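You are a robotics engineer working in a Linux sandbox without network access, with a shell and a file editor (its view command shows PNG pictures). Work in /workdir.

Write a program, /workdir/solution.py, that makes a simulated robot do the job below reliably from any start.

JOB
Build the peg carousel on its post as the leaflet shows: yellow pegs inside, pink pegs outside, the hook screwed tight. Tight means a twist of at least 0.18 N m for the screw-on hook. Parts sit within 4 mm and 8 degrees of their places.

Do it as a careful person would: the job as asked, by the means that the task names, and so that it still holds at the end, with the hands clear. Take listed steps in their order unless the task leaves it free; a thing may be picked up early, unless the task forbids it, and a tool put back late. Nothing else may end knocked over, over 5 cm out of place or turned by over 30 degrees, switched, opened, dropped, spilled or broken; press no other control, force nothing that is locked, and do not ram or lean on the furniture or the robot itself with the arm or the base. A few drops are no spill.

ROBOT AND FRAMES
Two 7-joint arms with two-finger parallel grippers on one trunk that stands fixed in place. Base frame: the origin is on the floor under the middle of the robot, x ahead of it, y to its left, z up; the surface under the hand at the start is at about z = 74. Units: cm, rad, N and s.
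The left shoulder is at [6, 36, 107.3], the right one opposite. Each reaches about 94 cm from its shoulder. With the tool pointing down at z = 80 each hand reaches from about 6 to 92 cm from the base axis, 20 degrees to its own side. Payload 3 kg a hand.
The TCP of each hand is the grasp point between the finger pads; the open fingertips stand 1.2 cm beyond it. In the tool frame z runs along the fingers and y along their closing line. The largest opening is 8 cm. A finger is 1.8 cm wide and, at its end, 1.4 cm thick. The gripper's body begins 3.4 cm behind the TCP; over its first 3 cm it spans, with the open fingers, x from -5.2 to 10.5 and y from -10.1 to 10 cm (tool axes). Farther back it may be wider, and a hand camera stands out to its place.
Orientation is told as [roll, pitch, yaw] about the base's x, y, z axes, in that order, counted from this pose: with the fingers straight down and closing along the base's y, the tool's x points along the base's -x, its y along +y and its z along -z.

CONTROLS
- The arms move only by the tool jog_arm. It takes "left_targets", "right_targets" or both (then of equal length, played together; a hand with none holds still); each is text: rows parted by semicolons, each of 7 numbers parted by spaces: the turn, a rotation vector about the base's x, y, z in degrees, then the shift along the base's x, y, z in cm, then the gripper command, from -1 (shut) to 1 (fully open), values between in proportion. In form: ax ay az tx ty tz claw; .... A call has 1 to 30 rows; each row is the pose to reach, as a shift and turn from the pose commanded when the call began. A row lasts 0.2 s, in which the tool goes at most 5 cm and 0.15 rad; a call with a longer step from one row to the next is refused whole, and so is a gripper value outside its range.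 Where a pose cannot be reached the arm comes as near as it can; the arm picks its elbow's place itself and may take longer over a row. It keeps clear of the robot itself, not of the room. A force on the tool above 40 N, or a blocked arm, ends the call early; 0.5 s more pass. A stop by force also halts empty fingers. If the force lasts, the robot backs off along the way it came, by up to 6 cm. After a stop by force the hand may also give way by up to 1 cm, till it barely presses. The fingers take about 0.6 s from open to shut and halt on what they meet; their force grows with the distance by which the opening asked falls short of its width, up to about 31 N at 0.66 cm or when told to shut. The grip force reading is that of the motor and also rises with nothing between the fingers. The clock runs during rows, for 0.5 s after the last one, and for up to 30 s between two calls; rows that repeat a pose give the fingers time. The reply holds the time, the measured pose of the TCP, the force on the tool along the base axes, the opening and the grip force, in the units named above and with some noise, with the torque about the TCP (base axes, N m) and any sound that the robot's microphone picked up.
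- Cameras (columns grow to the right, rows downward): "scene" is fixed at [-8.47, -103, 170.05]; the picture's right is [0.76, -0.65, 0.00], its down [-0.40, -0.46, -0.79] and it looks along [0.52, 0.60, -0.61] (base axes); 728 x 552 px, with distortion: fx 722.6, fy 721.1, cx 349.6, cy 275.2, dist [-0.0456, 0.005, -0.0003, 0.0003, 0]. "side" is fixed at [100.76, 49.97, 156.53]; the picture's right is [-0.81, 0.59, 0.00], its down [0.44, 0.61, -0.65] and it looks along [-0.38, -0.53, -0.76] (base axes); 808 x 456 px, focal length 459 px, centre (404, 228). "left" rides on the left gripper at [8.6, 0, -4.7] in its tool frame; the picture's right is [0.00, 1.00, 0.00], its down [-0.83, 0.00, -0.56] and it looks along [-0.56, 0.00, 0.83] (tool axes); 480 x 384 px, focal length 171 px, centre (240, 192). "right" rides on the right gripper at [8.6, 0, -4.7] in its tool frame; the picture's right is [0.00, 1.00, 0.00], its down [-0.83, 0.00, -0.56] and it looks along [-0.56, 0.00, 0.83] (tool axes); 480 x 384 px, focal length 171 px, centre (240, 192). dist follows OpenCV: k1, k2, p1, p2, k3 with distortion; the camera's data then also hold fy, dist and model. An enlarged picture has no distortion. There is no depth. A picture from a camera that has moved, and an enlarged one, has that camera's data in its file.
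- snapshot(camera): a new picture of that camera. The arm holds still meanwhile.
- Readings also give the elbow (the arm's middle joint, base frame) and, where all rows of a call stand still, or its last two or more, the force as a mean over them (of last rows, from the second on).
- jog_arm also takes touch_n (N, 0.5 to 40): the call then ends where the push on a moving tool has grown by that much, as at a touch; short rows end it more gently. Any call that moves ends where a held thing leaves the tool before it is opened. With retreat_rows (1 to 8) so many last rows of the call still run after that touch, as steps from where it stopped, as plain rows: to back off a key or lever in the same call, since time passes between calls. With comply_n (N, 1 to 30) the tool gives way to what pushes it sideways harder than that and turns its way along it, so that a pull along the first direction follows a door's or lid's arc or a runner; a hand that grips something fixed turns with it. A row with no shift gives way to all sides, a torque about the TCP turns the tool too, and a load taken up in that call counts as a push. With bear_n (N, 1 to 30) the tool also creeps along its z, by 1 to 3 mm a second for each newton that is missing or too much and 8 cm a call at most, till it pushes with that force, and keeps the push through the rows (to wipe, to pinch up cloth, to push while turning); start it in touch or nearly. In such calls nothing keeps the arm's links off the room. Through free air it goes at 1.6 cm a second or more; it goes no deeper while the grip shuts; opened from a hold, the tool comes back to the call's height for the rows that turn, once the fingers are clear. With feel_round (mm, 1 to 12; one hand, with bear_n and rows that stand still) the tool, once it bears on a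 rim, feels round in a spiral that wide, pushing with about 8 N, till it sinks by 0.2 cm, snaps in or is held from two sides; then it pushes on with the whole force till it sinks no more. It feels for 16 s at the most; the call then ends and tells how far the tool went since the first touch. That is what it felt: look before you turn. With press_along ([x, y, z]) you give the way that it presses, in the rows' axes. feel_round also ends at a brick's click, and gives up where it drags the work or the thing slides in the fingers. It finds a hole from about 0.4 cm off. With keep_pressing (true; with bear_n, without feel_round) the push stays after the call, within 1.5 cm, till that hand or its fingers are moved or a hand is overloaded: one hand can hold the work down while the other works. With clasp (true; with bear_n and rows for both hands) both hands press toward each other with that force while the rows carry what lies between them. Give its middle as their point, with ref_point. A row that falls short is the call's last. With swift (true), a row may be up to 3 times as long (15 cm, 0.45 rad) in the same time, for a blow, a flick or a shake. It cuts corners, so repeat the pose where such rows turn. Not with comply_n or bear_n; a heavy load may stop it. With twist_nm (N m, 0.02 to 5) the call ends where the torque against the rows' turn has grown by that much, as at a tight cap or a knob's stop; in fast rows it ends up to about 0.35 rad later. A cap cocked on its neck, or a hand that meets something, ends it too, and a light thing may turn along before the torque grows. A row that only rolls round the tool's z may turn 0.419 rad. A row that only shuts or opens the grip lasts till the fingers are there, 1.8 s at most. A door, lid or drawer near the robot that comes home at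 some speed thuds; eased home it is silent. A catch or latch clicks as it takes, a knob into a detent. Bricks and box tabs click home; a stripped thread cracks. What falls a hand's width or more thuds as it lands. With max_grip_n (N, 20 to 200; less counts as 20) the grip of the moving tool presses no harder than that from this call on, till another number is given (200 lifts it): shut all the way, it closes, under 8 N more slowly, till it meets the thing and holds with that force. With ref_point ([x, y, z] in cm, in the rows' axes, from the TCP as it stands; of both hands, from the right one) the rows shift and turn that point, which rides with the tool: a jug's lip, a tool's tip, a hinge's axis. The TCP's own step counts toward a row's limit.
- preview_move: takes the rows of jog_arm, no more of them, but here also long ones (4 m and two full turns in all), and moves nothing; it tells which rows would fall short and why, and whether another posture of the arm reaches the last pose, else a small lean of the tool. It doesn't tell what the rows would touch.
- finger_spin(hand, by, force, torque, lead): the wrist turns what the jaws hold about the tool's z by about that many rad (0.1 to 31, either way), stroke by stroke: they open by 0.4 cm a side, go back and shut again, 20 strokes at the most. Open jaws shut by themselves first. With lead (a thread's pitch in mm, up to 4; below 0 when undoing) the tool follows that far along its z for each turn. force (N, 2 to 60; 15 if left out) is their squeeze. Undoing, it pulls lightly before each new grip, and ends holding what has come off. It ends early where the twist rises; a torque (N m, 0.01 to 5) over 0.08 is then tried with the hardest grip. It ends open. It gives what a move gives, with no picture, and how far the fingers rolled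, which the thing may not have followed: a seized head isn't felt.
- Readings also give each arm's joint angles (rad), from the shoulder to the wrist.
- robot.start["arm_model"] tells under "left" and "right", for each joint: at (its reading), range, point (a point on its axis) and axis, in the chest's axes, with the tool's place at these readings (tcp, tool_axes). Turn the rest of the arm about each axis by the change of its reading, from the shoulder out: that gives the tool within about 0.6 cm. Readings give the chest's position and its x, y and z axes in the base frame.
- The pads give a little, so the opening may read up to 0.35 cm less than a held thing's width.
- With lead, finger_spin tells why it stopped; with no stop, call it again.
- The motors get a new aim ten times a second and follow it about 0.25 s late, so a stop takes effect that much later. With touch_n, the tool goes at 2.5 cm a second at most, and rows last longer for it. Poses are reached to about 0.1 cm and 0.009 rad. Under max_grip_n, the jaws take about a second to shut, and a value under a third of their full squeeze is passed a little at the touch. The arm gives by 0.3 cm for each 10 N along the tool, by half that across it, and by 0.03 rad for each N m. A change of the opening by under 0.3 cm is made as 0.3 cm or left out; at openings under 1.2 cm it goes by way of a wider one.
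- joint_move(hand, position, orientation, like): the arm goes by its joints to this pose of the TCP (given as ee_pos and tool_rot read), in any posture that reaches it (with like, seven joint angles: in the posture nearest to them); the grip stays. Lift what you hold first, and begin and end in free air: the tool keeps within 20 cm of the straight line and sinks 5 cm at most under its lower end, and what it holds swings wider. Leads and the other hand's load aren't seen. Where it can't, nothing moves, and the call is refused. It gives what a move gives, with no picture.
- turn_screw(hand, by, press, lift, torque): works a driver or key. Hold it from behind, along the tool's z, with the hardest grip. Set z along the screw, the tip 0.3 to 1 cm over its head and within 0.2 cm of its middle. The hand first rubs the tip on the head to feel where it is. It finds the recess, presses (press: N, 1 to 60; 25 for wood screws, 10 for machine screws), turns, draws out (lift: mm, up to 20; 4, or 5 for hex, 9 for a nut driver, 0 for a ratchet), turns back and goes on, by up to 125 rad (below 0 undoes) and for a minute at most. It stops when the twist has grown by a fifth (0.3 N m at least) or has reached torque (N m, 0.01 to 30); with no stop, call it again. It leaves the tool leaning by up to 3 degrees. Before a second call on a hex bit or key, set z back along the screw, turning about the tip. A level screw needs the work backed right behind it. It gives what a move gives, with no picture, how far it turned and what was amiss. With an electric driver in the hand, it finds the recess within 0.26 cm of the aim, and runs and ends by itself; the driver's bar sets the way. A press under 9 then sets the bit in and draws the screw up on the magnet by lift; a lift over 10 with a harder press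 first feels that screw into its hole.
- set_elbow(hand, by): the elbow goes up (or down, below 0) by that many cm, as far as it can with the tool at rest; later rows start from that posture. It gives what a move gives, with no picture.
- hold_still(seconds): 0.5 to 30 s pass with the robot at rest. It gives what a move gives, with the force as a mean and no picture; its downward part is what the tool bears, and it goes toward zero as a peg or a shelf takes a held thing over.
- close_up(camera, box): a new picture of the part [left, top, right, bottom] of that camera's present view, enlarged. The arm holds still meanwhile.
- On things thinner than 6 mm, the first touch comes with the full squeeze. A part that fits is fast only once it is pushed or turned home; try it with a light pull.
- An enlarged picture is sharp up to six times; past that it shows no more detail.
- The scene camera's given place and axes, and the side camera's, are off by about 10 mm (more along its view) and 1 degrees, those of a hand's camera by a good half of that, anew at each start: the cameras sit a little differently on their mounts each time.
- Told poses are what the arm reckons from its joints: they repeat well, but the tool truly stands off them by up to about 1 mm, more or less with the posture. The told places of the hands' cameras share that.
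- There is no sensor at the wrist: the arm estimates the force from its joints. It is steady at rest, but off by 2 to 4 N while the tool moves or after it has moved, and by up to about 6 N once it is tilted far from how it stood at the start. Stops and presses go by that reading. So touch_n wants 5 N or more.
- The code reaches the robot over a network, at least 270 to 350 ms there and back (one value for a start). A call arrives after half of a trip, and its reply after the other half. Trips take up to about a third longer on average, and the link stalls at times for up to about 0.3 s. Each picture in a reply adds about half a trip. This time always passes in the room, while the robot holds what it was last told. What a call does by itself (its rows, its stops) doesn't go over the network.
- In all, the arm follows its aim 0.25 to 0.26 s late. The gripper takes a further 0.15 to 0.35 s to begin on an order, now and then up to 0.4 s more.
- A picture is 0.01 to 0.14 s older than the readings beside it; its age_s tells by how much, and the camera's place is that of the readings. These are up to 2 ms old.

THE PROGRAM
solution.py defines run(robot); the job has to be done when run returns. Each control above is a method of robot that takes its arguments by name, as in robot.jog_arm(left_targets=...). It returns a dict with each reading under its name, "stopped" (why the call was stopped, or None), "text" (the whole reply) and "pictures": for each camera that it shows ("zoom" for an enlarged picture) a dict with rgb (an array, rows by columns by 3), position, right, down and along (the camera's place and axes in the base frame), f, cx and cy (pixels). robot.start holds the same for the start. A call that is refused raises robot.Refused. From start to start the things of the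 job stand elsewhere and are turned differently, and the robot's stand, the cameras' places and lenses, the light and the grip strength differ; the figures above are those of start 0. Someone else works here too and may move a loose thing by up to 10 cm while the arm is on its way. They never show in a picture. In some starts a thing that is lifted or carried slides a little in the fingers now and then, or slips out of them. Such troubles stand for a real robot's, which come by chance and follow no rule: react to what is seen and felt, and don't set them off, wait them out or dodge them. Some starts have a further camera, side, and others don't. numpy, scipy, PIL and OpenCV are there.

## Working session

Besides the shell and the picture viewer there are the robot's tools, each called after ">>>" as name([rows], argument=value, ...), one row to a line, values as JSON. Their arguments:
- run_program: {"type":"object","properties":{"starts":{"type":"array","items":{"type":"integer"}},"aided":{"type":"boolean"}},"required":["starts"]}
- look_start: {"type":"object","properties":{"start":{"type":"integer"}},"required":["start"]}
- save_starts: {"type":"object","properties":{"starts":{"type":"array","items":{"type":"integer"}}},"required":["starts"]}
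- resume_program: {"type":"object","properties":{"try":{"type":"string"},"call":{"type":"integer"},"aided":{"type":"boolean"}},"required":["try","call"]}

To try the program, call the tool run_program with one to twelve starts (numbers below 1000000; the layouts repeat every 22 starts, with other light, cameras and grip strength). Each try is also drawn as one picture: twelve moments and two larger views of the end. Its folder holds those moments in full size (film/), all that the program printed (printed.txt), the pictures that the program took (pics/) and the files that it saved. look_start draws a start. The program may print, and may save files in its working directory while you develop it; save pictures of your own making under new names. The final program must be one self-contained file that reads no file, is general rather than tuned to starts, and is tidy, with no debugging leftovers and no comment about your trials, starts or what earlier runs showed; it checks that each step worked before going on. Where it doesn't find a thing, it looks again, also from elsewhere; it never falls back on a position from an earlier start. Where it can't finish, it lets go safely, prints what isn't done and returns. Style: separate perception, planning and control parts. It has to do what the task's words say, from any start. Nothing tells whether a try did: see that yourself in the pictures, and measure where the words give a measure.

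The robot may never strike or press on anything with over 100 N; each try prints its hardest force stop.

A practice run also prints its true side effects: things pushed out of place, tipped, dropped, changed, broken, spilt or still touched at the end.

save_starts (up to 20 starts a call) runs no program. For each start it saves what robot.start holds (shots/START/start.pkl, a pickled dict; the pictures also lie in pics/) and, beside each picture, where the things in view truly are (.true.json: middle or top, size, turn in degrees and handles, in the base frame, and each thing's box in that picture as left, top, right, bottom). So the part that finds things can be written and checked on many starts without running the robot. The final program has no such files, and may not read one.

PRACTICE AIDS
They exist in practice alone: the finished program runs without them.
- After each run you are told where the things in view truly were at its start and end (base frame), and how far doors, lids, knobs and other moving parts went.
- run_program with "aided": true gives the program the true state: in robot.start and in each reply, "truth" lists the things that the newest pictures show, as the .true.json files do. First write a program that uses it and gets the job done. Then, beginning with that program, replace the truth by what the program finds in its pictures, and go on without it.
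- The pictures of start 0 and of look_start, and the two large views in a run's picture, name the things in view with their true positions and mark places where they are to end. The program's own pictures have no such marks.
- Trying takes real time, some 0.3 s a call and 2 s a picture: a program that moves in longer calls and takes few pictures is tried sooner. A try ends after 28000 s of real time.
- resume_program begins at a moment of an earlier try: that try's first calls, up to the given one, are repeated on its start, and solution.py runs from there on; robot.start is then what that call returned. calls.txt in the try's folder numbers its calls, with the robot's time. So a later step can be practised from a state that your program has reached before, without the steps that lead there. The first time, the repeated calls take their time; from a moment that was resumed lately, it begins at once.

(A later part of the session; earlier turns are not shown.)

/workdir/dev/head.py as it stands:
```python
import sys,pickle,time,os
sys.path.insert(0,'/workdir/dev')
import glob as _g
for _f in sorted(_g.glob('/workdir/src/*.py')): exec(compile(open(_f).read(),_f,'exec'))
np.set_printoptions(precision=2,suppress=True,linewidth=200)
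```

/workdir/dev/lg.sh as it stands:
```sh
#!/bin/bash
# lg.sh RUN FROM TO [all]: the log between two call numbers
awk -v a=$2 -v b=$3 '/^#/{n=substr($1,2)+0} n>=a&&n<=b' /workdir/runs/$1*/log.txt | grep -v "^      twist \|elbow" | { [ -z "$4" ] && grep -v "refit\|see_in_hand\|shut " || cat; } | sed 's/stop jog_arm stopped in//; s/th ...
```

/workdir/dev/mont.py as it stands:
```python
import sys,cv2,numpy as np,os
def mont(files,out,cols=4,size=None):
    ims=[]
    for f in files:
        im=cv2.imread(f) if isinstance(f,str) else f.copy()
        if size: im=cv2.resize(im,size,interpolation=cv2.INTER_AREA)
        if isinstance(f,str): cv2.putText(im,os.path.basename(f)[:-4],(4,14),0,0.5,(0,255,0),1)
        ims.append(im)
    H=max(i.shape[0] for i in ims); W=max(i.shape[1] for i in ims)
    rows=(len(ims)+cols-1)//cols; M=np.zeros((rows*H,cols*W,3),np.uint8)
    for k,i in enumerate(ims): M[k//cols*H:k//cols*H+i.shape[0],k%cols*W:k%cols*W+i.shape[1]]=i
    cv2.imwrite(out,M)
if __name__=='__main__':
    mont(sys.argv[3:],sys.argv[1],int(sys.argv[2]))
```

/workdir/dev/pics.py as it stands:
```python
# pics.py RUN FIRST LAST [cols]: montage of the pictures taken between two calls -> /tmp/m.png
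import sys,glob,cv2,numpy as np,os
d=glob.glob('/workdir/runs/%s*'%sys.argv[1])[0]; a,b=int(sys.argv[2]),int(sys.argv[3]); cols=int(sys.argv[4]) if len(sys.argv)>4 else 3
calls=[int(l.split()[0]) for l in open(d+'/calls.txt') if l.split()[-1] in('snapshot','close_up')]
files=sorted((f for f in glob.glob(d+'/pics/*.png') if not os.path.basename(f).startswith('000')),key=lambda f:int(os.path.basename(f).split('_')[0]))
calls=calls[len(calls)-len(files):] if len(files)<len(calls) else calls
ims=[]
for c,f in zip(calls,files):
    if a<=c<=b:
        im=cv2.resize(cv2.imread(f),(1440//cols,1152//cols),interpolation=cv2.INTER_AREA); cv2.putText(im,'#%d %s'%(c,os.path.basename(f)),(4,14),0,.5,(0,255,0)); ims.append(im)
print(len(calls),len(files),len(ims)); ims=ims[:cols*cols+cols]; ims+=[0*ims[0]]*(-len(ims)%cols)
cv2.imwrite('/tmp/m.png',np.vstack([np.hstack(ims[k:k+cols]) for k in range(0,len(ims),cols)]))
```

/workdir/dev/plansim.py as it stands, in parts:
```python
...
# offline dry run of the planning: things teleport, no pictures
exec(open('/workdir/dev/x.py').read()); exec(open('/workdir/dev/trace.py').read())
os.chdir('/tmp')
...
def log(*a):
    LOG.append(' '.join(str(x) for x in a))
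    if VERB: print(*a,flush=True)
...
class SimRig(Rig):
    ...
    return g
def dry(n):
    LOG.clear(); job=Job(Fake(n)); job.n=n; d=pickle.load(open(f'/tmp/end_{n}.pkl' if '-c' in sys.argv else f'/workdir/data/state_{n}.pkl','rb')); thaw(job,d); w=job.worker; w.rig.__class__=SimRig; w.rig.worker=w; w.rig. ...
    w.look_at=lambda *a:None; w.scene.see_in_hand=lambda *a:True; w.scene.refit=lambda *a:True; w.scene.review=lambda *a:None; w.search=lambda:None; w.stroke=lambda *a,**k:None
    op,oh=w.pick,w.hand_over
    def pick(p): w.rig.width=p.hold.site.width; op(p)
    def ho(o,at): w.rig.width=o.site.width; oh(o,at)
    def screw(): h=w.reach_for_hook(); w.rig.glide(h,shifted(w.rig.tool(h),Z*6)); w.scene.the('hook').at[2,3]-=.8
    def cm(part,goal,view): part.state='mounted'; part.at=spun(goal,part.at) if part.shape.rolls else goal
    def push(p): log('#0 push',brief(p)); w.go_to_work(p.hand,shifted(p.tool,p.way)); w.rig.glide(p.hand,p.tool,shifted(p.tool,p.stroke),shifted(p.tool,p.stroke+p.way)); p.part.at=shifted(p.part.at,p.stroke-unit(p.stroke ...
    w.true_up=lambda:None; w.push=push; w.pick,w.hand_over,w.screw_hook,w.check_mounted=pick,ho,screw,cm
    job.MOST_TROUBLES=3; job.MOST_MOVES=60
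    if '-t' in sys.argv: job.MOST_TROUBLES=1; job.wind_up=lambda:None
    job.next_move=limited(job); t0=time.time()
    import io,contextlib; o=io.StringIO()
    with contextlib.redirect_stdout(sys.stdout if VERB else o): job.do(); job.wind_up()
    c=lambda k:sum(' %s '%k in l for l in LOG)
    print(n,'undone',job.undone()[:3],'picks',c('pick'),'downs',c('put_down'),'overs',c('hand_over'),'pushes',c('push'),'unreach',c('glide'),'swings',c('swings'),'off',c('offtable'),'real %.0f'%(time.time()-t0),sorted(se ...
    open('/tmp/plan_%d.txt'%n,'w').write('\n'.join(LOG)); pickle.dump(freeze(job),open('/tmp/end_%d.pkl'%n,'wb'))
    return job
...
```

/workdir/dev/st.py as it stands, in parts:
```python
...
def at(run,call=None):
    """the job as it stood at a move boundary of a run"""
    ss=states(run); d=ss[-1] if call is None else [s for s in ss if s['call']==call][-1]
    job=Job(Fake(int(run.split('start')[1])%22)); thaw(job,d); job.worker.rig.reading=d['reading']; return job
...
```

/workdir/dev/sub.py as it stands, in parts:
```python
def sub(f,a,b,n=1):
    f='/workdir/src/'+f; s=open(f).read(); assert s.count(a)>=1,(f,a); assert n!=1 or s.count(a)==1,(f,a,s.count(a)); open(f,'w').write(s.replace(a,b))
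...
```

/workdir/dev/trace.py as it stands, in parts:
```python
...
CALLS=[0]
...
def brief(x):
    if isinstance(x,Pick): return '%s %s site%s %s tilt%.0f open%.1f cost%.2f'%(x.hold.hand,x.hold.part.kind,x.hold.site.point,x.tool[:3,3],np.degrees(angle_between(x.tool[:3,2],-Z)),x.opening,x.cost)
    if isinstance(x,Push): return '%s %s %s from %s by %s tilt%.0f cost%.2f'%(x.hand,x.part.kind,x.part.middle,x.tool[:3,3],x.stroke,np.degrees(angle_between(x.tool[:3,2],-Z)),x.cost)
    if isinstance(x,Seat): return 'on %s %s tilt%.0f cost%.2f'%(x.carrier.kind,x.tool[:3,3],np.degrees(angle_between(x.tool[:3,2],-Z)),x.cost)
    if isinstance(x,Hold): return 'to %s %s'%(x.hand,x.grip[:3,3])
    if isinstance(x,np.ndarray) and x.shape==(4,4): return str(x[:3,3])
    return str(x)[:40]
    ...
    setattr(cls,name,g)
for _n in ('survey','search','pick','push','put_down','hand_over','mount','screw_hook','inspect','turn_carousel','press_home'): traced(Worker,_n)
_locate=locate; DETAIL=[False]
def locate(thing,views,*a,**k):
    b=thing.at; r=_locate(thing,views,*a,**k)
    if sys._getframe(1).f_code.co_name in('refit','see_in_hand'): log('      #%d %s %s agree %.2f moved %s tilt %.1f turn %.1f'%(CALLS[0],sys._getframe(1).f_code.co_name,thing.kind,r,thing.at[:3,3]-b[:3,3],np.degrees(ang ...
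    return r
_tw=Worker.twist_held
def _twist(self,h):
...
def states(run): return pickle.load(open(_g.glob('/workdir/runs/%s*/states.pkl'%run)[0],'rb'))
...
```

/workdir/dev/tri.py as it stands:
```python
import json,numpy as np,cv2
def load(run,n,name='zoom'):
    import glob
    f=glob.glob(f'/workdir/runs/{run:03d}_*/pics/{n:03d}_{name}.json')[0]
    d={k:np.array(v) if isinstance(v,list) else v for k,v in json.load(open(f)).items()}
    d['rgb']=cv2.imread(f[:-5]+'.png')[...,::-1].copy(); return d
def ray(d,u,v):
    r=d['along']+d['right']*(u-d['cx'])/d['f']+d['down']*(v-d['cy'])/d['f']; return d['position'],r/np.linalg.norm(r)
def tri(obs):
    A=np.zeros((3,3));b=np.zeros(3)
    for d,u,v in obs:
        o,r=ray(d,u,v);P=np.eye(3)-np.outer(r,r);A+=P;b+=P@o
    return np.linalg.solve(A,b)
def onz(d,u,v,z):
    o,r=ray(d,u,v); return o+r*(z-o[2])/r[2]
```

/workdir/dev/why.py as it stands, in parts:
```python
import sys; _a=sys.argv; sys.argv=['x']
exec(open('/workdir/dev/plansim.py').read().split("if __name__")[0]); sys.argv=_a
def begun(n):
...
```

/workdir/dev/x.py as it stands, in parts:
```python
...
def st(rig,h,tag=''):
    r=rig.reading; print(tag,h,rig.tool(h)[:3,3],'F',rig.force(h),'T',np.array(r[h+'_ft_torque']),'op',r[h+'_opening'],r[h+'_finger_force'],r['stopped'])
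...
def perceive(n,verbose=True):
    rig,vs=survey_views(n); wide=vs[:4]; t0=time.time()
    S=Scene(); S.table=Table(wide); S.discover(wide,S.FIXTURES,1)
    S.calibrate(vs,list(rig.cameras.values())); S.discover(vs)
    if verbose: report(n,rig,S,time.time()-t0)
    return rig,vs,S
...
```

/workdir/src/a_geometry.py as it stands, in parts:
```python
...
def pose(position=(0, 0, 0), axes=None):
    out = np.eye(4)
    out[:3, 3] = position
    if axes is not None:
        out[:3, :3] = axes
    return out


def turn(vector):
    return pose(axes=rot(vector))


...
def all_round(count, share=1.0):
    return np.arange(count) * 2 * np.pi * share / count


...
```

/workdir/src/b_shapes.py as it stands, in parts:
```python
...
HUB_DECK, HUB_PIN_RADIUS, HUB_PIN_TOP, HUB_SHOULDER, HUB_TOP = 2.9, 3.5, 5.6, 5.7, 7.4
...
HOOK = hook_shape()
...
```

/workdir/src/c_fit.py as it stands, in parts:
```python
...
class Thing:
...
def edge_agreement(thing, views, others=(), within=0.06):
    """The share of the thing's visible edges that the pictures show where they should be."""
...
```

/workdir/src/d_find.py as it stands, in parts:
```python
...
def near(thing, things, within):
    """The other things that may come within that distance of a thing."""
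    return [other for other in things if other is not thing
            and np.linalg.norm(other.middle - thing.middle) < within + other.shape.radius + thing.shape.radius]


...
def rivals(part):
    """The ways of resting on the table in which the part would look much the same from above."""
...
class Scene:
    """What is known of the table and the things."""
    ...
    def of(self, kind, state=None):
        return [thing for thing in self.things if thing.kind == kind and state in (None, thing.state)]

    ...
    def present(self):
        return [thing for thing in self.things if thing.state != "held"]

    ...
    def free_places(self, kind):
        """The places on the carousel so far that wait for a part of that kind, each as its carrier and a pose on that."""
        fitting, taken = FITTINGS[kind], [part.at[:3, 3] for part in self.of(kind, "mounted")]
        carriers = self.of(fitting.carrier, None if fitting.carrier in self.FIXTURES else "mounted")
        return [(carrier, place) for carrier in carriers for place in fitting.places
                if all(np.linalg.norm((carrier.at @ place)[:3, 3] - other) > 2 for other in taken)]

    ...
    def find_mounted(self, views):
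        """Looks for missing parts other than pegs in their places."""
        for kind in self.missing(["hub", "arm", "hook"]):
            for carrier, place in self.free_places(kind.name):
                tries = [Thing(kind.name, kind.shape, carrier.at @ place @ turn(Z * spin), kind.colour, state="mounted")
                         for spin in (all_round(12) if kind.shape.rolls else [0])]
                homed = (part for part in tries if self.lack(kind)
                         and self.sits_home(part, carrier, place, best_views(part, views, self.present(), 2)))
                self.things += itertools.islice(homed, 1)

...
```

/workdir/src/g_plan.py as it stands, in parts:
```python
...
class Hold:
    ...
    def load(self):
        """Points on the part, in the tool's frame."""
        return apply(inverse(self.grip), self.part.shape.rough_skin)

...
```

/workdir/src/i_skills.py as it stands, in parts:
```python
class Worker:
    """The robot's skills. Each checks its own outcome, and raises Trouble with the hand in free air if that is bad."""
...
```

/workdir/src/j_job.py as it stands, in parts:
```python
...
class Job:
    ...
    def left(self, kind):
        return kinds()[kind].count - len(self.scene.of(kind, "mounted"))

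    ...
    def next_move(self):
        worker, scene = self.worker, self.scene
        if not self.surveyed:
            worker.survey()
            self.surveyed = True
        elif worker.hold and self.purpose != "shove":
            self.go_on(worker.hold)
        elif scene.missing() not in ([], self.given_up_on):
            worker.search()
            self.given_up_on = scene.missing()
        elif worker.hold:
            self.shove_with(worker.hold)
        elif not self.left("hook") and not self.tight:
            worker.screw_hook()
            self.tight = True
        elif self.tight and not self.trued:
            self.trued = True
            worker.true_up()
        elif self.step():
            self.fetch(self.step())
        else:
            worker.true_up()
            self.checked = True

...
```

```bash
cd /workdir; cat > /tmp/e.py <<'E'
exec(open('/workdir/dev/sub.py').read())
sub('d_find.py','''            for carrier, place in self.free_places(kind.name):
                tries = [Thing(kind.name, kind.shape, carrier.at @ place @ turn(Z * spin), kind.colour, state="mounted")
                         for spin in (all_round(12) if kind.shape.rolls else [0])]
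''','''            places = self.free_places(kind.name)
            places += [(hub, pose(Z * HUB_SHOULDER)) for hub, _ in places if kind.shape is HOOK]
            for carrier, place in places:
                tries = [Thing(kind.name, kind.shape, carrier.at @ place @ turn(Z * spin), kind.colour, state="mounted")
                         for spin in (all_round(6) if kind.shape.rolls else [0])]
''')
sub('j_job.py','''        worker, scene = self.worker, self.scene
        if not self.surveyed:''','''        worker, scene = self.worker, self.scene
        self.tight = self.tight and not self.left("hook")
        if not self.surveyed:''')
s=open('/workdir/dev/plansim.py').read()
s=s.replace("def dry(n):","def dry(n,d=None,tweak=None,until=None):").replace("d=pickle.load(open(f'/tmp/end_{n}.pkl' if '-c' in sys.argv else f'/workdir/data/state_{n}.pkl','rb'));","d=d or pickle.load(open(f'/tmp/end_{n}.pkl' if '-c' in sys.argv else f'/workdir/data/state_{n}.pkl','rb'));")
s=s.replace("w.look_at=lambda *a:None;","w.look_at=lambda h,p:setattr(p,'sure',True);")
s=s.replace("def cm(part,goal,view): part.state='mounted';","def cm(part,carrier,place,view): goal=carrier.at@place; part.state='mounted';")
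s=s.replace("    job.MOST_TROUBLES=3;","    w.scene.see_carrier=lambda *a:None\n    if tweak: tweak(job)\n    if until: job.undone=lambda:[] if until(job) else ['goal']; job.wind_up=lambda:None\n    job.MOST_TROUBLES=3;")
open('/workdir/dev/plansim.py','w').write(s)
s=open('/workdir/dev/trace.py').read()
s=s.replace("'turn_carousel','press_home')","'turn_carousel','press_home','look_again')").replace("    if isinstance(x,Hold):","    if isinstance(x,Thing): return '%s %s'%(x.kind,x.middle)\n    if isinstance(x,Hold):")
s=s.replace("    if sys._getframe(1).f_code.co_name in('refit','see_in_hand'): log(","    if sys._getframe(1).f_code.co_name in('refit','see_in_hand') and sys._getframe(2).f_code.co_name!='fitted': log(")
s=s.replace("_tw=Worker.twist_held","""_idf=Scene.identify
def _idf2(self,p,v):
    b=p.at; r=_idf(self,p,v); log('      #%d identify %s %s agree %.2f at %s axis %s moved %s'%(CALLS[0],p.kind,r,edge_agreement(p,[v],near(p,self.present(),20)),p.middle,p.at[:3,2],p.at[:3,3]-b[:3,3])); return r
Scene.identify=_idf2
_tw=Worker.twist_held""")
open('/workdir/dev/trace.py','w').write(s)
E
python3 /tmp/e.py; sed -i 's/refit\\|see_in_hand\\|shut /refit\\|identify\\|see_in_hand\\|shut /' dev/lg.sh; tail -5 dev/plansim.py; cat dev/why.py | head -8
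cat > /tmp/c.py <<'E'
exec(open('/workdir/dev/st.py').read())
d=[s for s in states('034_start37') if s['call']==486][-1]
for k in (2,0,1):
    def tw(job):
        p=job.scene.of('arm','loose')[0]; r=rivals(p); p.at=r[1+k].at
    dry(15,d,tw,lambda job:not job.left('arm')); print('\n'.join(l[:130] for l in LOG if l.startswith('#')))
E
python3 /tmp/c.py
```

```text
    return job
def ended(n):
    job=Job(Fake(n)); d=pickle.load(open('/tmp/end_%d.pkl'%n,'rb')); thaw(job,d); job.worker.rig.reading=d['reading']; return job
if __name__=='__main__':
    for n in [int(a) for a in sys.argv[1:] if a.isdigit()]: job=dry(n)
import sys; _a=sys.argv; sys.argv=['x']
exec(open('/workdir/dev/plansim.py').read().split("if __name__")[0]); sys.argv=_a
def begun(n):
    job=Job(Fake(n)); d=pickle.load(open(f'/workdir/data/state_{n}.pkl','rb')); thaw(job,d); job.worker.rig.reading=d['reading']; return job
def nearest(job,p): return min(job.scene.things,key=lambda t:np.linalg.norm(t.middle[:2]-p))
def why(job,part,plan=None):
    plan=plan or job.worker.planner(); g=plan.grips(part,True); tools=np.array([x.tool for x in g])
    for h in HANDS:
15 undone [] picks 1 downs 0 overs 1 pushes 0 unreach 0 swings 0 off 0 real 17 []
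#0 t918 r4 pick right arm site(7.5, 0, 0.6) [ 59.42 -57.54  75.89] tilt0 open4.5 cost0.33
#0 t932 r16 hand_over to left [4.  0.  1.2] [65.    5.   97.65]
#0 t949 r17 mount on hub [ 36.34 -33.46  86.66] tilt1 cost0.23
15 undone [] picks 1 downs 0 overs 1 pushes 0 unreach 0 swings 0 off 0 real 5 []
#0 t918 r19 pick right arm site(11.4, 0, 0.6) [ 55.57 -58.08  75.52] tilt15 open3.0 cost0.44
#0 t932 r22 hand_over to left [4.  0.  1.2] [57.35 11.83 83.95]
#0 t949 r22 mount on hub [ 36.34 -33.46  86.66] tilt1 cost0.23
15 undone [] picks 1 downs 0 overs 1 pushes 0 unreach 0 swings 0 off 0 real 4 []
#0 t918 r24 pick right arm site(11.4, 0, 0.6) [ 56.11 -59.59  75.52] tilt15 open3.0 cost0.44
#0 t932 r26 hand_over to left [4.  0.  1.2] [76.08  1.83 78.26]
#0 t949 r26 mount on hub [ 36.34 -33.46  86.66] tilt1 cost0.23
```

```bash
cd /workdir; cat > dev/regress.py <<'E'
import os; os.environ['OMP_NUM_THREADS']=os.environ['OPENBLAS_NUM_THREADS']='1'
exec(open('/workdir/dev/x.py').read()); cv2.setNumThreads(1)
for n in sys.argv[1:]: perceive(int(n)); sys.stdout.flush()
E
(python3 dev/regress.py 5 1 3 16 18 2 10 > /tmp/r1.txt 2>&1 &  python3 dev/regress.py 8 17 19 21 12 13 15 > /tmp/r2.txt 2>&1; wait); cat /tmp/r1.txt /tmp/r2.txt | cut -c1-170
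```

```text
5 miss [] err med 0.07 max 0.28 worst agree 0.82 yellow peg post ([52.9, 0.0], 179.9) 43s
1 miss [] err med 0.11 max 0.22 worst agree 0.80 yellow peg post ([68.0, -10.0], -0.1) 44s
3 miss [] err med 0.11 max 0.27 worst agree 0.81 pink peg post ([57.9, -25.0], -179.8) 44s
16 miss [] err med 0.08 max 0.20 worst agree 0.85 yellow peg post ([58.0, -5.0], 179.9) 45s
18 miss [('yellow peg', 1)] err med 0.09 max 5.57 worst agree 0.79 pink peg post ([62.9, -10.0], 180.0) 44s
2 miss [('yellow peg', 1)] err med 0.08 max 7.51 worst agree 0.84 pink peg post ([58.0, -5.0], -0.1) 39s
10 miss [('yellow peg', 1)] err med 0.15 max 8.15 worst agree 0.77 yellow peg post ([43.1, -20.0], 0.1) 29s
8 miss [] err med 0.16 max 0.24 worst agree 0.77 pink peg post ([67.9, -15.1], -180.0) 48s
17 miss [('yellow peg', 1)] err med 0.11 max 5.41 worst agree 0.77 pink peg post ([58.0, -4.9], 179.9) 46s
19 miss [] err med 0.11 max 0.20 worst agree 0.77 pink peg post ([53.0, -9.9], 0.1) 43s
21 miss [] err med 0.09 max 0.25 worst agree 0.82 pink peg post ([57.9, -5.0], 0.1) 45s
12 miss [] err med 0.10 max 0.17 worst agree 0.85 pink peg post ([58.0, -25.0], -0.0) 42s
13 miss [] err med 0.08 max 0.23 worst agree 0.58 pink peg post ([63.0, 0.0], -0.1) 42s
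15 miss [] err med 0.13 max 0.21 worst agree 0.78 yellow peg post ([42.9, -29.9], -180.0) 43s
```

```bash
cd /workdir; python3 -c "
import pickle
for n in (2,17,18): print(n,len(pickle.load(open('data/state_%d.pkl'%n,'rb'))['things']))"; cat dev/build.sh; MAXT=30 dev/build.sh dev; cp -r src backup/src_i; python3 -c "import ast;ast.parse(open('solution.py').read())"; python3 -m pyflakes solution.py 2>/dev/null | head
```

```text
2 22
17 23
18 23
#!/bin/bash
# build.sh          -> self-contained solution.py
# build.sh dev [RUN CALL] -> frozen copy of the sources plus the tracing wrapper
cd /workdir
if [ "$1" = dev ]; then
  { cat src/*.py; echo; echo "import time,pickle,sys,os,glob as _g"; echo "class Fake:
    def __init__(s,n): s.start=pickle.load(open(f'/workdir/shots/{n}/start.pkl','rb'))"; cat dev/trace.py
    echo "def run(robot):"; echo "    STOP[0]=lambda job:sum('!!' in l for l in LOG)>=${MAXT:-8} ${EXTRA}"
    if [ -n "$2" ]; then echo "    dev_run(robot,('$2',$3))"; else echo "    dev_run(robot)"; fi; } > solution.py
else
  cat src/*.py > solution.py
fi
python -m py_compile solution.py && wc -l solution.py
3240 solution.py
```

>>> run_program(starts=[38,39,40,41,43,49,45])

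```text
start 38: the program ran to its end; ended at 2215 s after 1126 calls; force stops 0; side effects: none; picture: runs/035_start38/film.png
truly, at the start (base frame, cm): carousel hub middle [43.1, 31.9, 77.7], turned -11.0 degrees; carousel arm middle [72.9, -35.6, 75.4], turned 78.0 degrees; carousel arm middle [47.4, -25.6, 75.4], turned -104.0 degrees; carousel arm middle [70.4, -4.7, 75.4], turned 0.0 degrees; carousel arm middle [66.6, -49.0, 75.4], turned -86.0 degrees; carousel arm middle [65.9, -16.0, 75.4], turned -94.0 degrees; carousel arm middle [60.8, 3.7, 75.4], turned -45.0 degrees; swivel peg middle [39.5, 2.2, 74.8], turned -72.0 degrees; swivel peg middle [72.6, 14.7, 74.8], turned -90.0 degrees; swivel peg middle [75.9, 21.9, 74.8], turned -16.0 degrees; swivel peg middle [72.2, 3.4, 74.8], turned -134.0 degrees; swivel peg middle [54.3, 39.9, 74.8], turned 23.0 degrees; swivel peg middle [55.1, -7.2, 75.9], turned -178.0 degrees; swivel peg middle [58.3, 12.1, 74.8], turned 167.0 degrees; swivel peg middle [58.9, 34.0, 74.8], turned 80.0 degrees; swivel peg middle [38.8, 11.2, 74.8], turned -133.0 degrees
truly, at the end (base frame, cm): carousel hub middle [58.0, -5.0, 86.2], turned -31.0 degrees; carousel arm middle [58.0, 4.2, 86.9], turned 91.0 degrees; carousel arm middle [57.7, -14.2, 86.9], turned -92.0 degrees; carousel arm middle [50.0, -9.6, 86.9], turned -149.0 degrees; carousel arm middle [65.9, -0.3, 86.9], turned 32.0 degrees; carousel arm middle [66.0, -9.6, 86.9], turned -29.0 degrees; carousel arm middle [50.1, -0.3, 86.9], turned 149.0 degrees; swivel peg middle [65.6, -9.5, 84.5], turned 11.0 degrees; swivel peg middle [57.6, -13.7, 84.5], turned 117.0 degrees; swivel peg middle [50.5, -0.4, 84.5], turned 52.0 degrees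; swivel peg middle [50.4, -9.3, 84.5], turned -21.0 degrees; swivel peg middle [65.6, -0.7, 84.5], turned 163.0 degrees; swivel peg middle [58.0, 3.7, 84.5], turned -173.0 degrees; swivel peg middle [70.2, 2.2, 84.5], turned -17.0 degrees; swivel peg middle [57.8, 9.2, 84.5], turned 163.0 degrees; swivel peg middle [57.4, -19.2, 84.5], turned -17.0 degrees
Trying again: the fingers missed the hub.
Trying again: the arm isn't in the right hand.
undone [] real 2090 s

start 39: the program ran to its end; ended at 2314 s after 1122 calls; force stops 0; side effects: none; picture: runs/035_start39/film.png
truly, at the start (base frame, cm): carousel hub middle [42.4, 15.8, 77.7], turned 4.0 degrees; carousel arm middle [42.5, -25.8, 75.4], turned 58.0 degrees; carousel arm middle [69.1, -10.5, 75.4], turned -80.0 degrees; carousel arm middle [48.3, -46.8, 75.4], turned -71.0 degrees; carousel arm middle [62.1, -26.1, 75.4], turned -172.0 degrees; carousel arm middle [82.2, -45.0, 75.4], turned -104.0 degrees; carousel arm middle [46.4, -4.0, 75.4], turned 63.0 degrees; swivel peg middle [55.3, 9.1, 74.8], turned 45.0 degrees; swivel peg middle [79.6, 26.7, 74.8], turned 157.0 degrees; swivel peg middle [72.1, 15.4, 74.8], turned 100.0 degrees; swivel peg middle [73.7, 7.7, 74.8], turned -11.0 degrees; swivel peg middle [76.3, 31.0, 74.8], turned -7.0 degrees; swivel peg middle [58.5, 3.8, 74.8], turned -62.0 degrees; swivel peg middle [67.9, 6.8, 74.8], turned 108.0 degrees; swivel peg middle [75.5, 21.3, 74.8], turned 170.0 degrees; swivel peg middle [51.6, 32.7, 74.8], turned 2.0 degrees
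truly, at the end (base frame, cm): carousel hub middle [58.0, -5.0, 86.2], turned -30.0 degrees; carousel arm middle [65.8, -0.1, 86.9], turned 33.0 degrees; carousel arm middle [49.9, -0.5, 86.9], turned 152.0 degrees; carousel arm middle [50.1, -9.9, 86.9], turned -147.0 degrees; carousel arm middle [58.1, 4.2, 86.9], turned 89.0 degrees; carousel arm middle [58.0, -14.2, 86.9], turned -90.0 degrees; carousel arm middle [65.9, -9.7, 86.9], turned -31.0 degrees; swivel peg middle [65.4, -9.5, 84.5], turned 13.0 degrees; swivel peg middle [50.2, -0.8, 84.5], turned -85.0 degrees; swivel peg middle [58.0, 3.7, 84.5], turned 128.0 degrees; swivel peg middle [50.7, -9.7, 84.5], turned -18.0 degrees; swivel peg middle [65.4, -0.4, 84.5], turned -19.0 degrees; swivel peg middle [57.9, -13.7, 84.5], turned -47.0 degrees; swivel peg middle [46.0, -12.6, 84.5], turned -56.0 degrees; swivel peg middle [45.5, 1.9, 84.5], turned 167.0 degrees; swivel peg middle [58.1, 9.2, 84.5], turned -173.0 degrees
Trying again: the arm isn't in the right hand.
Trying again: the yellow peg can't be gripped as planned.
undone [] real 2153 s

start 40: the program ran to its end; ended at 2481 s after 1237 calls; force stops 0; side effects: none; picture: runs/035_start40/film.png
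truly, at the start (base frame, cm): carousel hub middle [50.5, 9.5, 77.7], turned -134.0 degrees; carousel arm middle [48.8, -29.6, 75.4], turned 175.0 degrees; carousel arm middle [78.0, -18.2, 75.4], turned 175.0 degrees; carousel arm middle [50.3, -16.6, 75.4], turned 11.0 degrees; carousel arm middle [65.6, -29.1, 75.4], turned -23.0 degrees; carousel arm middle [69.3, -47.7, 75.4], turned -9.0 degrees; carousel arm middle [53.7, -5.5, 75.4], turned -159.0 degrees; swivel peg middle [72.2, 5.3, 74.8], turned 156.0 degrees; swivel peg middle [73.0, 1.8, 74.8], turned 108.0 degrees; swivel peg middle [57.4, 24.2, 74.8], turned -22.0 degrees; swivel peg middle [79.3, 17.5, 74.8], turned 11.0 degrees; swivel peg middle [73.5, -8.9, 74.8], turned -49.0 degrees; swivel peg middle [42.6, -5.1, 74.9], turned -132.0 degrees; swivel peg middle [67.3, 4.6, 74.8], turned 129.0 degrees; swivel peg middle [84.7, 16.2, 74.8], turned -118.0 degrees; swivel peg middle [80.6, 30.7, 74.8], turned -163.0 degrees
truly, at the end (base frame, cm): carousel hub middle [63.0, -10.0, 86.2], turned -149.0 degrees; carousel arm middle [62.7, -0.8, 86.9], turned 92.0 degrees; carousel arm middle [62.9, -19.3, 86.9], turned -92.0 degrees; carousel arm middle [55.0, -5.4, 86.9], turned 150.0 degrees; carousel arm middle [55.0, -14.7, 86.9], turned -149.0 degrees; carousel arm middle [71.0, -14.6, 86.9], turned -30.0 degrees; carousel arm middle [71.0, -5.4, 86.9], turned 30.0 degrees; swivel peg middle [70.6, -14.5, 84.5], turned 7.0 degrees; swivel peg middle [55.4, -14.6, 84.5], turned -62.0 degrees; swivel peg middle [70.6, -5.7, 84.5], turned 122.0 degrees; swivel peg middle [62.7, -1.4, 84.5], turned 148.0 degrees; swivel peg middle [62.8, -18.7, 84.5], turned -59.0 degrees; swivel peg middle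 [55.5, -5.7, 84.5], turned 106.0 degrees; swivel peg middle [62.7, -24.2, 84.5], turned 122.0 degrees; swivel peg middle [75.4, -2.8, 84.5], turned -14.0 degrees; swivel peg middle [50.8, -17.3, 84.5], turned 16.0 degrees
Trying again: the hub isn't in the right hand.
undone [] real 2334 s

start 41: the program ran to its end; ended at 2389 s after 1196 calls; force stops 0; side effects: none; picture: runs/035_start41/film.png
truly, at the start (base frame, cm): carousel hub middle [46.4, -11.8, 77.7], turned 72.0 degrees; carousel arm middle [56.0, -38.7, 75.4], turned -178.0 degrees; carousel arm middle [45.8, -52.8, 75.4], turned -137.0 degrees; carousel arm middle [40.2, -24.9, 75.4], turned -28.0 degrees; carousel arm middle [68.8, -6.8, 75.4], turned -171.0 degrees; carousel arm middle [61.1, -28.4, 75.4], turned -70.0 degrees; carousel arm middle [38.7, 3.8, 75.4], turned -36.0 degrees; swivel peg middle [57.2, 9.9, 74.8], turned 40.0 degrees; swivel peg middle [75.8, 14.6, 74.8], turned 171.0 degrees; swivel peg middle [42.8, 27.9, 74.8], turned 175.0 degrees; swivel peg middle [44.2, 23.4, 74.8], turned -13.0 degrees; swivel peg middle [73.1, 32.1, 74.8], turned 4.0 degrees; swivel peg middle [36.3, 15.1, 74.8], turned -30.0 degrees; swivel peg middle [32.9, -5.5, 74.8], turned 176.0 degrees; swivel peg middle [56.0, 2.4, 74.8], turned 178.0 degrees; swivel peg middle [42.5, 14.9, 74.8], turned 125.0 degrees
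truly, at the end (base frame, cm): carousel hub middle [53.0, -10.0, 86.2], turned 90.0 degrees; carousel arm middle [61.0, -5.3, 86.9], turned 31.0 degrees; carousel arm middle [53.1, -19.2, 86.9], turned -89.0 degrees; carousel arm middle [45.2, -14.9, 86.9], turned -147.0 degrees; carousel arm middle [52.9, -0.8, 86.9], turned 91.0 degrees; carousel arm middle [45.0, -5.4, 86.9], turned 151.0 degrees; carousel arm middle [61.1, -14.5, 86.9], turned -29.0 degrees; swivel peg middle [52.8, -1.3, 84.5], turned -144.0 degrees; swivel peg middle [45.5, -5.6, 84.5], turned -137.0 degrees; swivel peg middle [53.2, -18.7, 84.5], turned 140.0 degrees; swivel peg middle [45.5, -14.7, 84.5], turned 63.0 degrees; swivel peg middle [60.6, -14.3, 84.5], turned 82.0 degrees; swivel peg middle [60.5, -5.6, 84.5], turned 168.0 degrees; swivel peg middle [40.9, -17.5, 84.5], turned 139.0 degrees; swivel peg middle [65.5, -16.9, 84.5], turned 2.0 degrees; swivel peg middle [52.9, 4.2, 84.5], turned -43.0 degrees
undone [] real 2207 s

start 43: the program ran to its end; ended at 2190 s after 1156 calls; force stops 0; side effects: none; picture: runs/035_start43/film.png
truly, at the start (base frame, cm): carousel hub middle [46.0, 22.7, 77.7], turned -164.0 degrees; carousel arm middle [42.0, -17.2, 75.4], turned -90.0 degrees; carousel arm middle [46.3, -5.9, 75.4], turned 90.0 degrees; carousel arm middle [57.3, -40.9, 75.4], turned -162.0 degrees; carousel arm middle [53.2, -32.0, 75.4], turned -11.0 degrees; carousel arm middle [72.9, -31.5, 75.4], turned -138.0 degrees; carousel arm middle [39.6, -1.7, 75.4], turned -80.0 degrees; swivel peg middle [48.0, 9.1, 74.8], turned 135.0 degrees; swivel peg middle [66.0, 2.0, 74.8], turned 138.0 degrees; swivel peg middle [60.6, 38.3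, 74.8], turned 90.0 degrees; swivel peg middle [64.1, 8.4, 74.8], turned -100.0 degrees; swivel peg middle [76.2, 28.0, 74.8], turned 150.0 degrees; swivel peg middle [49.8, 34.2, 74.8], turned 77.0 degrees; swivel peg middle [36.1, 13.8, 74.8], turned 23.0 degrees; swivel peg middle [68.2, -13.9, 74.8], turned -108.0 degrees; swivel peg middle [78.0, 35.4, 74.8], turned -47.0 degrees
truly, at the end (base frame, cm): carousel hub middle [58.0, -5.0, 86.2], turned 150.0 degrees; carousel arm middle [50.0, -0.4, 86.9], turned 151.0 degrees; carousel arm middle [66.1, -9.5, 86.9], turned -28.0 degrees; carousel arm middle [65.9, -0.2, 86.9], turned 32.0 degrees; carousel arm middle [58.3, 4.2, 86.9], turned 88.0 degrees; carousel arm middle [49.9, -9.4, 86.9], turned -152.0 degrees; carousel arm middle [58.1, -14.2, 86.9], turned -89.0 degrees; swivel peg middle [65.7, -9.1, 84.5], turned 121.0 degrees; swivel peg middle [58.0, -13.7, 84.5], turned -43.0 degrees; swivel peg middle [50.5, -0.6, 84.5], turned -154.0 degrees; swivel peg middle [58.4, 3.9, 84.5], turned 149.0 degrees; swivel peg middle [50.3, -9.2, 84.5], turned 77.0 degrees; swivel peg middle [65.4, -0.3, 84.5], turned -15.0 degrees; swivel peg middle [58.2, -19.2, 84.5], turned 133.0 degrees; swivel peg middle [45.5, -11.7, 84.5], turned 147.0 degrees; swivel peg middle [70.2, 2.5, 84.5], turned 45.0 degrees
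Trying again: the yellow peg can't be gripped as planned.
undone [] real 2092 s

start 49: the program ran to its end; ended at 1910 s after 963 calls; force stops 0; side effects: none; picture: runs/035_start49/film.png
truly, at the start (base frame, cm): carousel hub middle [38.5, 21.4, 77.7], turned 13.0 degrees; carousel arm middle [46.2, -16.2, 75.4], turned -30.0 degrees; carousel arm middle [51.6, -48.3, 75.4], turned 177.0 degrees; carousel arm middle [62.6, -19.9, 75.4], turned -147.0 degrees; carousel arm middle [39.7, -28.5, 75.4], turned -161.0 degrees; carousel arm middle [66.8, -5.6, 75.4], turned -108.0 degrees; carousel arm middle [41.1, -2.6, 75.4], turned 87.0 degrees; swivel peg middle [42.8, 38.3, 74.8], turned 79.0 degrees; swivel peg middle [70.9, 21.1, 74.8], turned -75.0 degrees; swivel peg middle [70.3, 26.4, 74.8], turned 176.0 degrees; swivel peg middle [49.4, 6.5, 74.8], turned -39.0 degrees; swivel peg middle [55.5, -3.8, 75.8], turned 172.0 degrees; swivel peg middle [55.6, 11.4, 74.8], turned -53.0 degrees; swivel peg middle [63.6, 1.6, 74.8], turned 161.0 degrees; swivel peg middle [60.0, 43.1, 74.8], turned -2.0 degrees; swivel peg middle [48.7, 0.9, 75.8], turned 124.0 degrees
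truly, at the end (base frame, cm): carousel hub middle [53.0, 0.0, 86.2], turned -31.0 degrees; carousel arm middle [61.0, -4.7, 86.9], turned -31.0 degrees; carousel arm middle [45.0, -4.6, 86.9], turned -149.0 degrees; carousel arm middle [53.0, 9.2, 86.9], turned 90.0 degrees; carousel arm middle [53.0, -9.2, 86.9], turned -89.0 degrees; carousel arm middle [45.0, 4.7, 86.9], turned 150.0 degrees; carousel arm middle [61.0, 4.7, 86.9], turned 31.0 degrees; swivel peg middle [45.4, -4.5, 84.5], turned -17.0 degrees; swivel peg middle [60.6, -4.6, 84.5], turned 35.0 degrees; swivel peg middle [70.3, 26.4, 74.8], turned 176.0 degrees; swivel peg middle [45.5, 4.5, 84.5], turned -149.0 degrees; swivel peg middle [60.5, 4.4, 84.5], turned 147.0 degrees; swivel peg middle [53.0, -8.7, 84.5], turned 165.0 degrees; swivel peg middle [66.6, 47.7, 74.8], turned -151.0 degrees; swivel peg middle [60.0, 43.1, 74.8], turned -2.0 degrees; swivel peg middle [71.3, 50.2, 74.8], turned -179.0 degrees
Trying again: the yellow peg can't be gripped as planned.
Trying again: the pink peg can't be gripped as planned.
Trying again: the yellow peg isn't where it was.
Trying again: the yellow peg isn't where it was.
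Trying again: the yellow peg isn't where it was.
Trying again: the yellow peg isn't where it was.
Trying again: the yellow peg isn't where it was.
Trying again: the yellow peg isn't where it was.
Trying again: the yellow peg isn't where it was.
Trying again: the yellow peg isn't where it was.
Trying again: the yellow peg isn't where it was.
Trying again: the yellow peg isn't where it was.
Trying again: the yellow peg isn't where it was.
Trying again: the yellow peg isn't where it was.
Trying again: the yellow peg isn't where it was.
Trying again: the yellow peg isn't where it was.
Trying again: the yellow peg isn't where it was.
undone ['1 x yellow peg to mount', '6 x pink peg to mount'] real 1825 s

start 45: the program ran to its end; ended at 2695 s after 1349 calls; force stops 0; side effects: none; picture: runs/035_start45/film.png
truly, at the start (base frame, cm): carousel hub middle [55.3, 15.9, 77.7], turned -175.0 degrees; carousel arm middle [64.0, -35.8, 75.4], turned 29.0 degrees; carousel arm middle [79.0, -15.2, 75.4], turned 89.0 degrees; carousel arm middle [93.0, -48.4, 75.4], turned -2.0 degrees; carousel arm middle [81.4, -30.9, 75.4], turned -132.0 degrees; carousel arm middle [88.9, -5.5, 75.4], turned 92.0 degrees; carousel arm middle [49.3, -7.2, 75.4], turned -81.0 degrees; swivel peg middle [55.3, 23.9, 74.8], turned 123.0 degrees; swivel peg middle [64.8, 3.3, 74.9], turned -52.0 degrees; swivel peg middle [70.8, 31.8, 74.8], turned 90.0 degrees; swivel peg middle [67.1, -4.5, 75.4], turned 140.0 degrees; swivel peg middle [91.4, 15.1, 74.8], turned -128.0 degrees; swivel peg middle [81.9, -2.0, 74.8], turned -77.0 degrees; swivel peg middle [67.4, 29.1, 74.8], turned -122.0 degrees; swivel peg middle [76.0, 1.5, 74.8], turned 62.0 degrees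; swivel peg middle [59.1, -7.0, 74.8], turned 144.0 degrees
truly, at the end (base frame, cm): carousel hub middle [68.0, -10.0, 86.2], turned 151.0 degrees; carousel arm middle [76.0, -5.4, 86.9], turned 29.0 degrees; carousel arm middle [60.0, -5.4, 86.9], turned 150.0 degrees; carousel arm middle [68.1, -19.3, 86.9], turned -90.0 degrees; carousel arm middle [68.0, -0.8, 86.9], turned 90.0 degrees; carousel arm middle [76.1, -14.4, 86.9], turned -29.0 degrees; carousel arm middle [60.0, -14.8, 86.9], turned -149.0 degrees; swivel peg middle [60.5, -5.6, 84.5], turned -161.0 degrees; swivel peg middle [60.6, -14.5, 84.5], turned -28.0 degrees; swivel peg middle [75.6, -5.7, 84.5], turned 107.0 degrees; swivel peg middle [75.7, -14.3, 84.5], turned -48.0 degrees; swivel peg middle [68.0, -18.9, 84.5], turned -64.0 degrees; swivel peg middle [68.0, -1.4, 84.5], turned 165.0 degrees; swivel peg middle [80.3, -3.0, 84.5], turned 75.0 degrees; swivel peg middle [55.9, -17.4, 84.5], turned -54.0 degrees; swivel peg middle [55.7, -2.9, 84.5], turned -102.0 degrees
undone [] real 2392 s
```

```bash
cd /workdir; dev/lg.sh 035_start49 870 1000 all | grep -v "shut\|see_in\|hand_over" | cut -c1-150 | head -40; python3 dev/pics.py 035_start49 885 925 3
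```

```text
#870 t1738 search
#873 t1744 pick left yellow peg site(0, 0, -3.45) [70.35 26.45 75.61] tilt15 open8.0 cost1.15
 #876 identify yellow peg False agree 0.00 at [70.35 26.45 74.84] axis [0.06 0.99 0.13] moved [0. 0. 0.]
 !! the yellow peg isn't where it was
#877 t1750 search
#880 t1756 pick left yellow peg site(0, 0, -3.45) [70.33 26.48 75.6 ] tilt15 open8.0 cost1.15
 #883 identify yellow peg False agree 0.00 at [70.33 26.48 74.84] axis [0.06 0.99 0.13] moved [0. 0. 0.]
 !! the yellow peg isn't where it was
#884 t1763 search
#887 t1769 pick left yellow peg site(0, 0, -3.45) [70.35 26.45 75.61] tilt15 open8.0 cost1.15
 #890 identify yellow peg False agree 0.00 at [70.35 26.45 74.84] axis [0.06 0.99 0.13] moved [0. 0. 0.]
 !! the yellow peg isn't where it was
#891 t1776 search
#894 t1783 pick left yellow peg site(0, 0, -3.45) [70.35 26.45 75.6 ] tilt15 open8.0 cost1.15
 #897 identify yellow peg False agree 0.00 at [70.35 26.45 74.84] axis [0.07 0.99 0.12] moved [0. 0. 0.]
 !! the yellow peg isn't where it was
#898 t1790 search
#901 t1796 pick left yellow peg site(0, 0, -3.45) [70.34 26.46 75.61] tilt15 open8.0 cost1.15
 #904 identify yellow peg False agree 0.00 at [70.34 26.46 74.84] axis [0.07 0.99 0.12] moved [0. 0. 0.]
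 !! the yellow peg isn't where it was
#905 t1802 search
#908 t1808 pick left yellow peg site(0, 0, -3.45) [70.34 26.43 75.6 ] tilt15 open8.0 cost1.15
 #911 identify yellow peg False agree 0.00 at [70.34 26.43 74.84] axis [0.07 0.99 0.12] moved [0. 0. 0.]
 !! the yellow peg isn't where it was
#912 t1814 search
#915 t1820 pick left yellow peg site(0, 0, -3.45) [70.34 26.45 75.6 ] tilt15 open8.0 cost1.15
 #918 identify yellow peg False agree 0.00 at [70.34 26.45 74.84] axis [0.06 0.99 0.12] moved [0. 0. 0.]
 !! the yellow peg isn't where it was
#919 t1826 search
#922 t1833 pick left yellow peg site(0, 0, -3.45) [70.35 26.43 75.6 ] tilt15 open8.0 cost1.15
 #925 identify yellow peg False agree 0.00 at [70.35 26.43 74.84] axis [0.06 0.99 0.12] moved [0. 0. 0.]
 !! the yellow peg isn't where it was
#926 t1840 search
#929 t1846 pick left yellow peg site(0, 0, -3.45) [70.35 26.47 75.6 ] tilt15 open8.0 cost1.15
 #932 identify yellow peg False agree 0.00 at [70.35 26.47 74.84] axis [0.06 0.99 0.13] moved [0. 0. 0.]
 !! the yellow peg isn't where it was
#933 t1852 search
#936 t1858 pick left yellow peg site(0, 0, -3.45) [70.36 26.48 75.6 ] tilt15 open8.0 cost1.15
 #939 identify yellow peg False agree 0.00 at [70.36 26.48 74.84] axis [0.07 0.99 0.12] moved [0. 0. 0.]
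 !! the yellow peg isn't where it was
227 227 17
```

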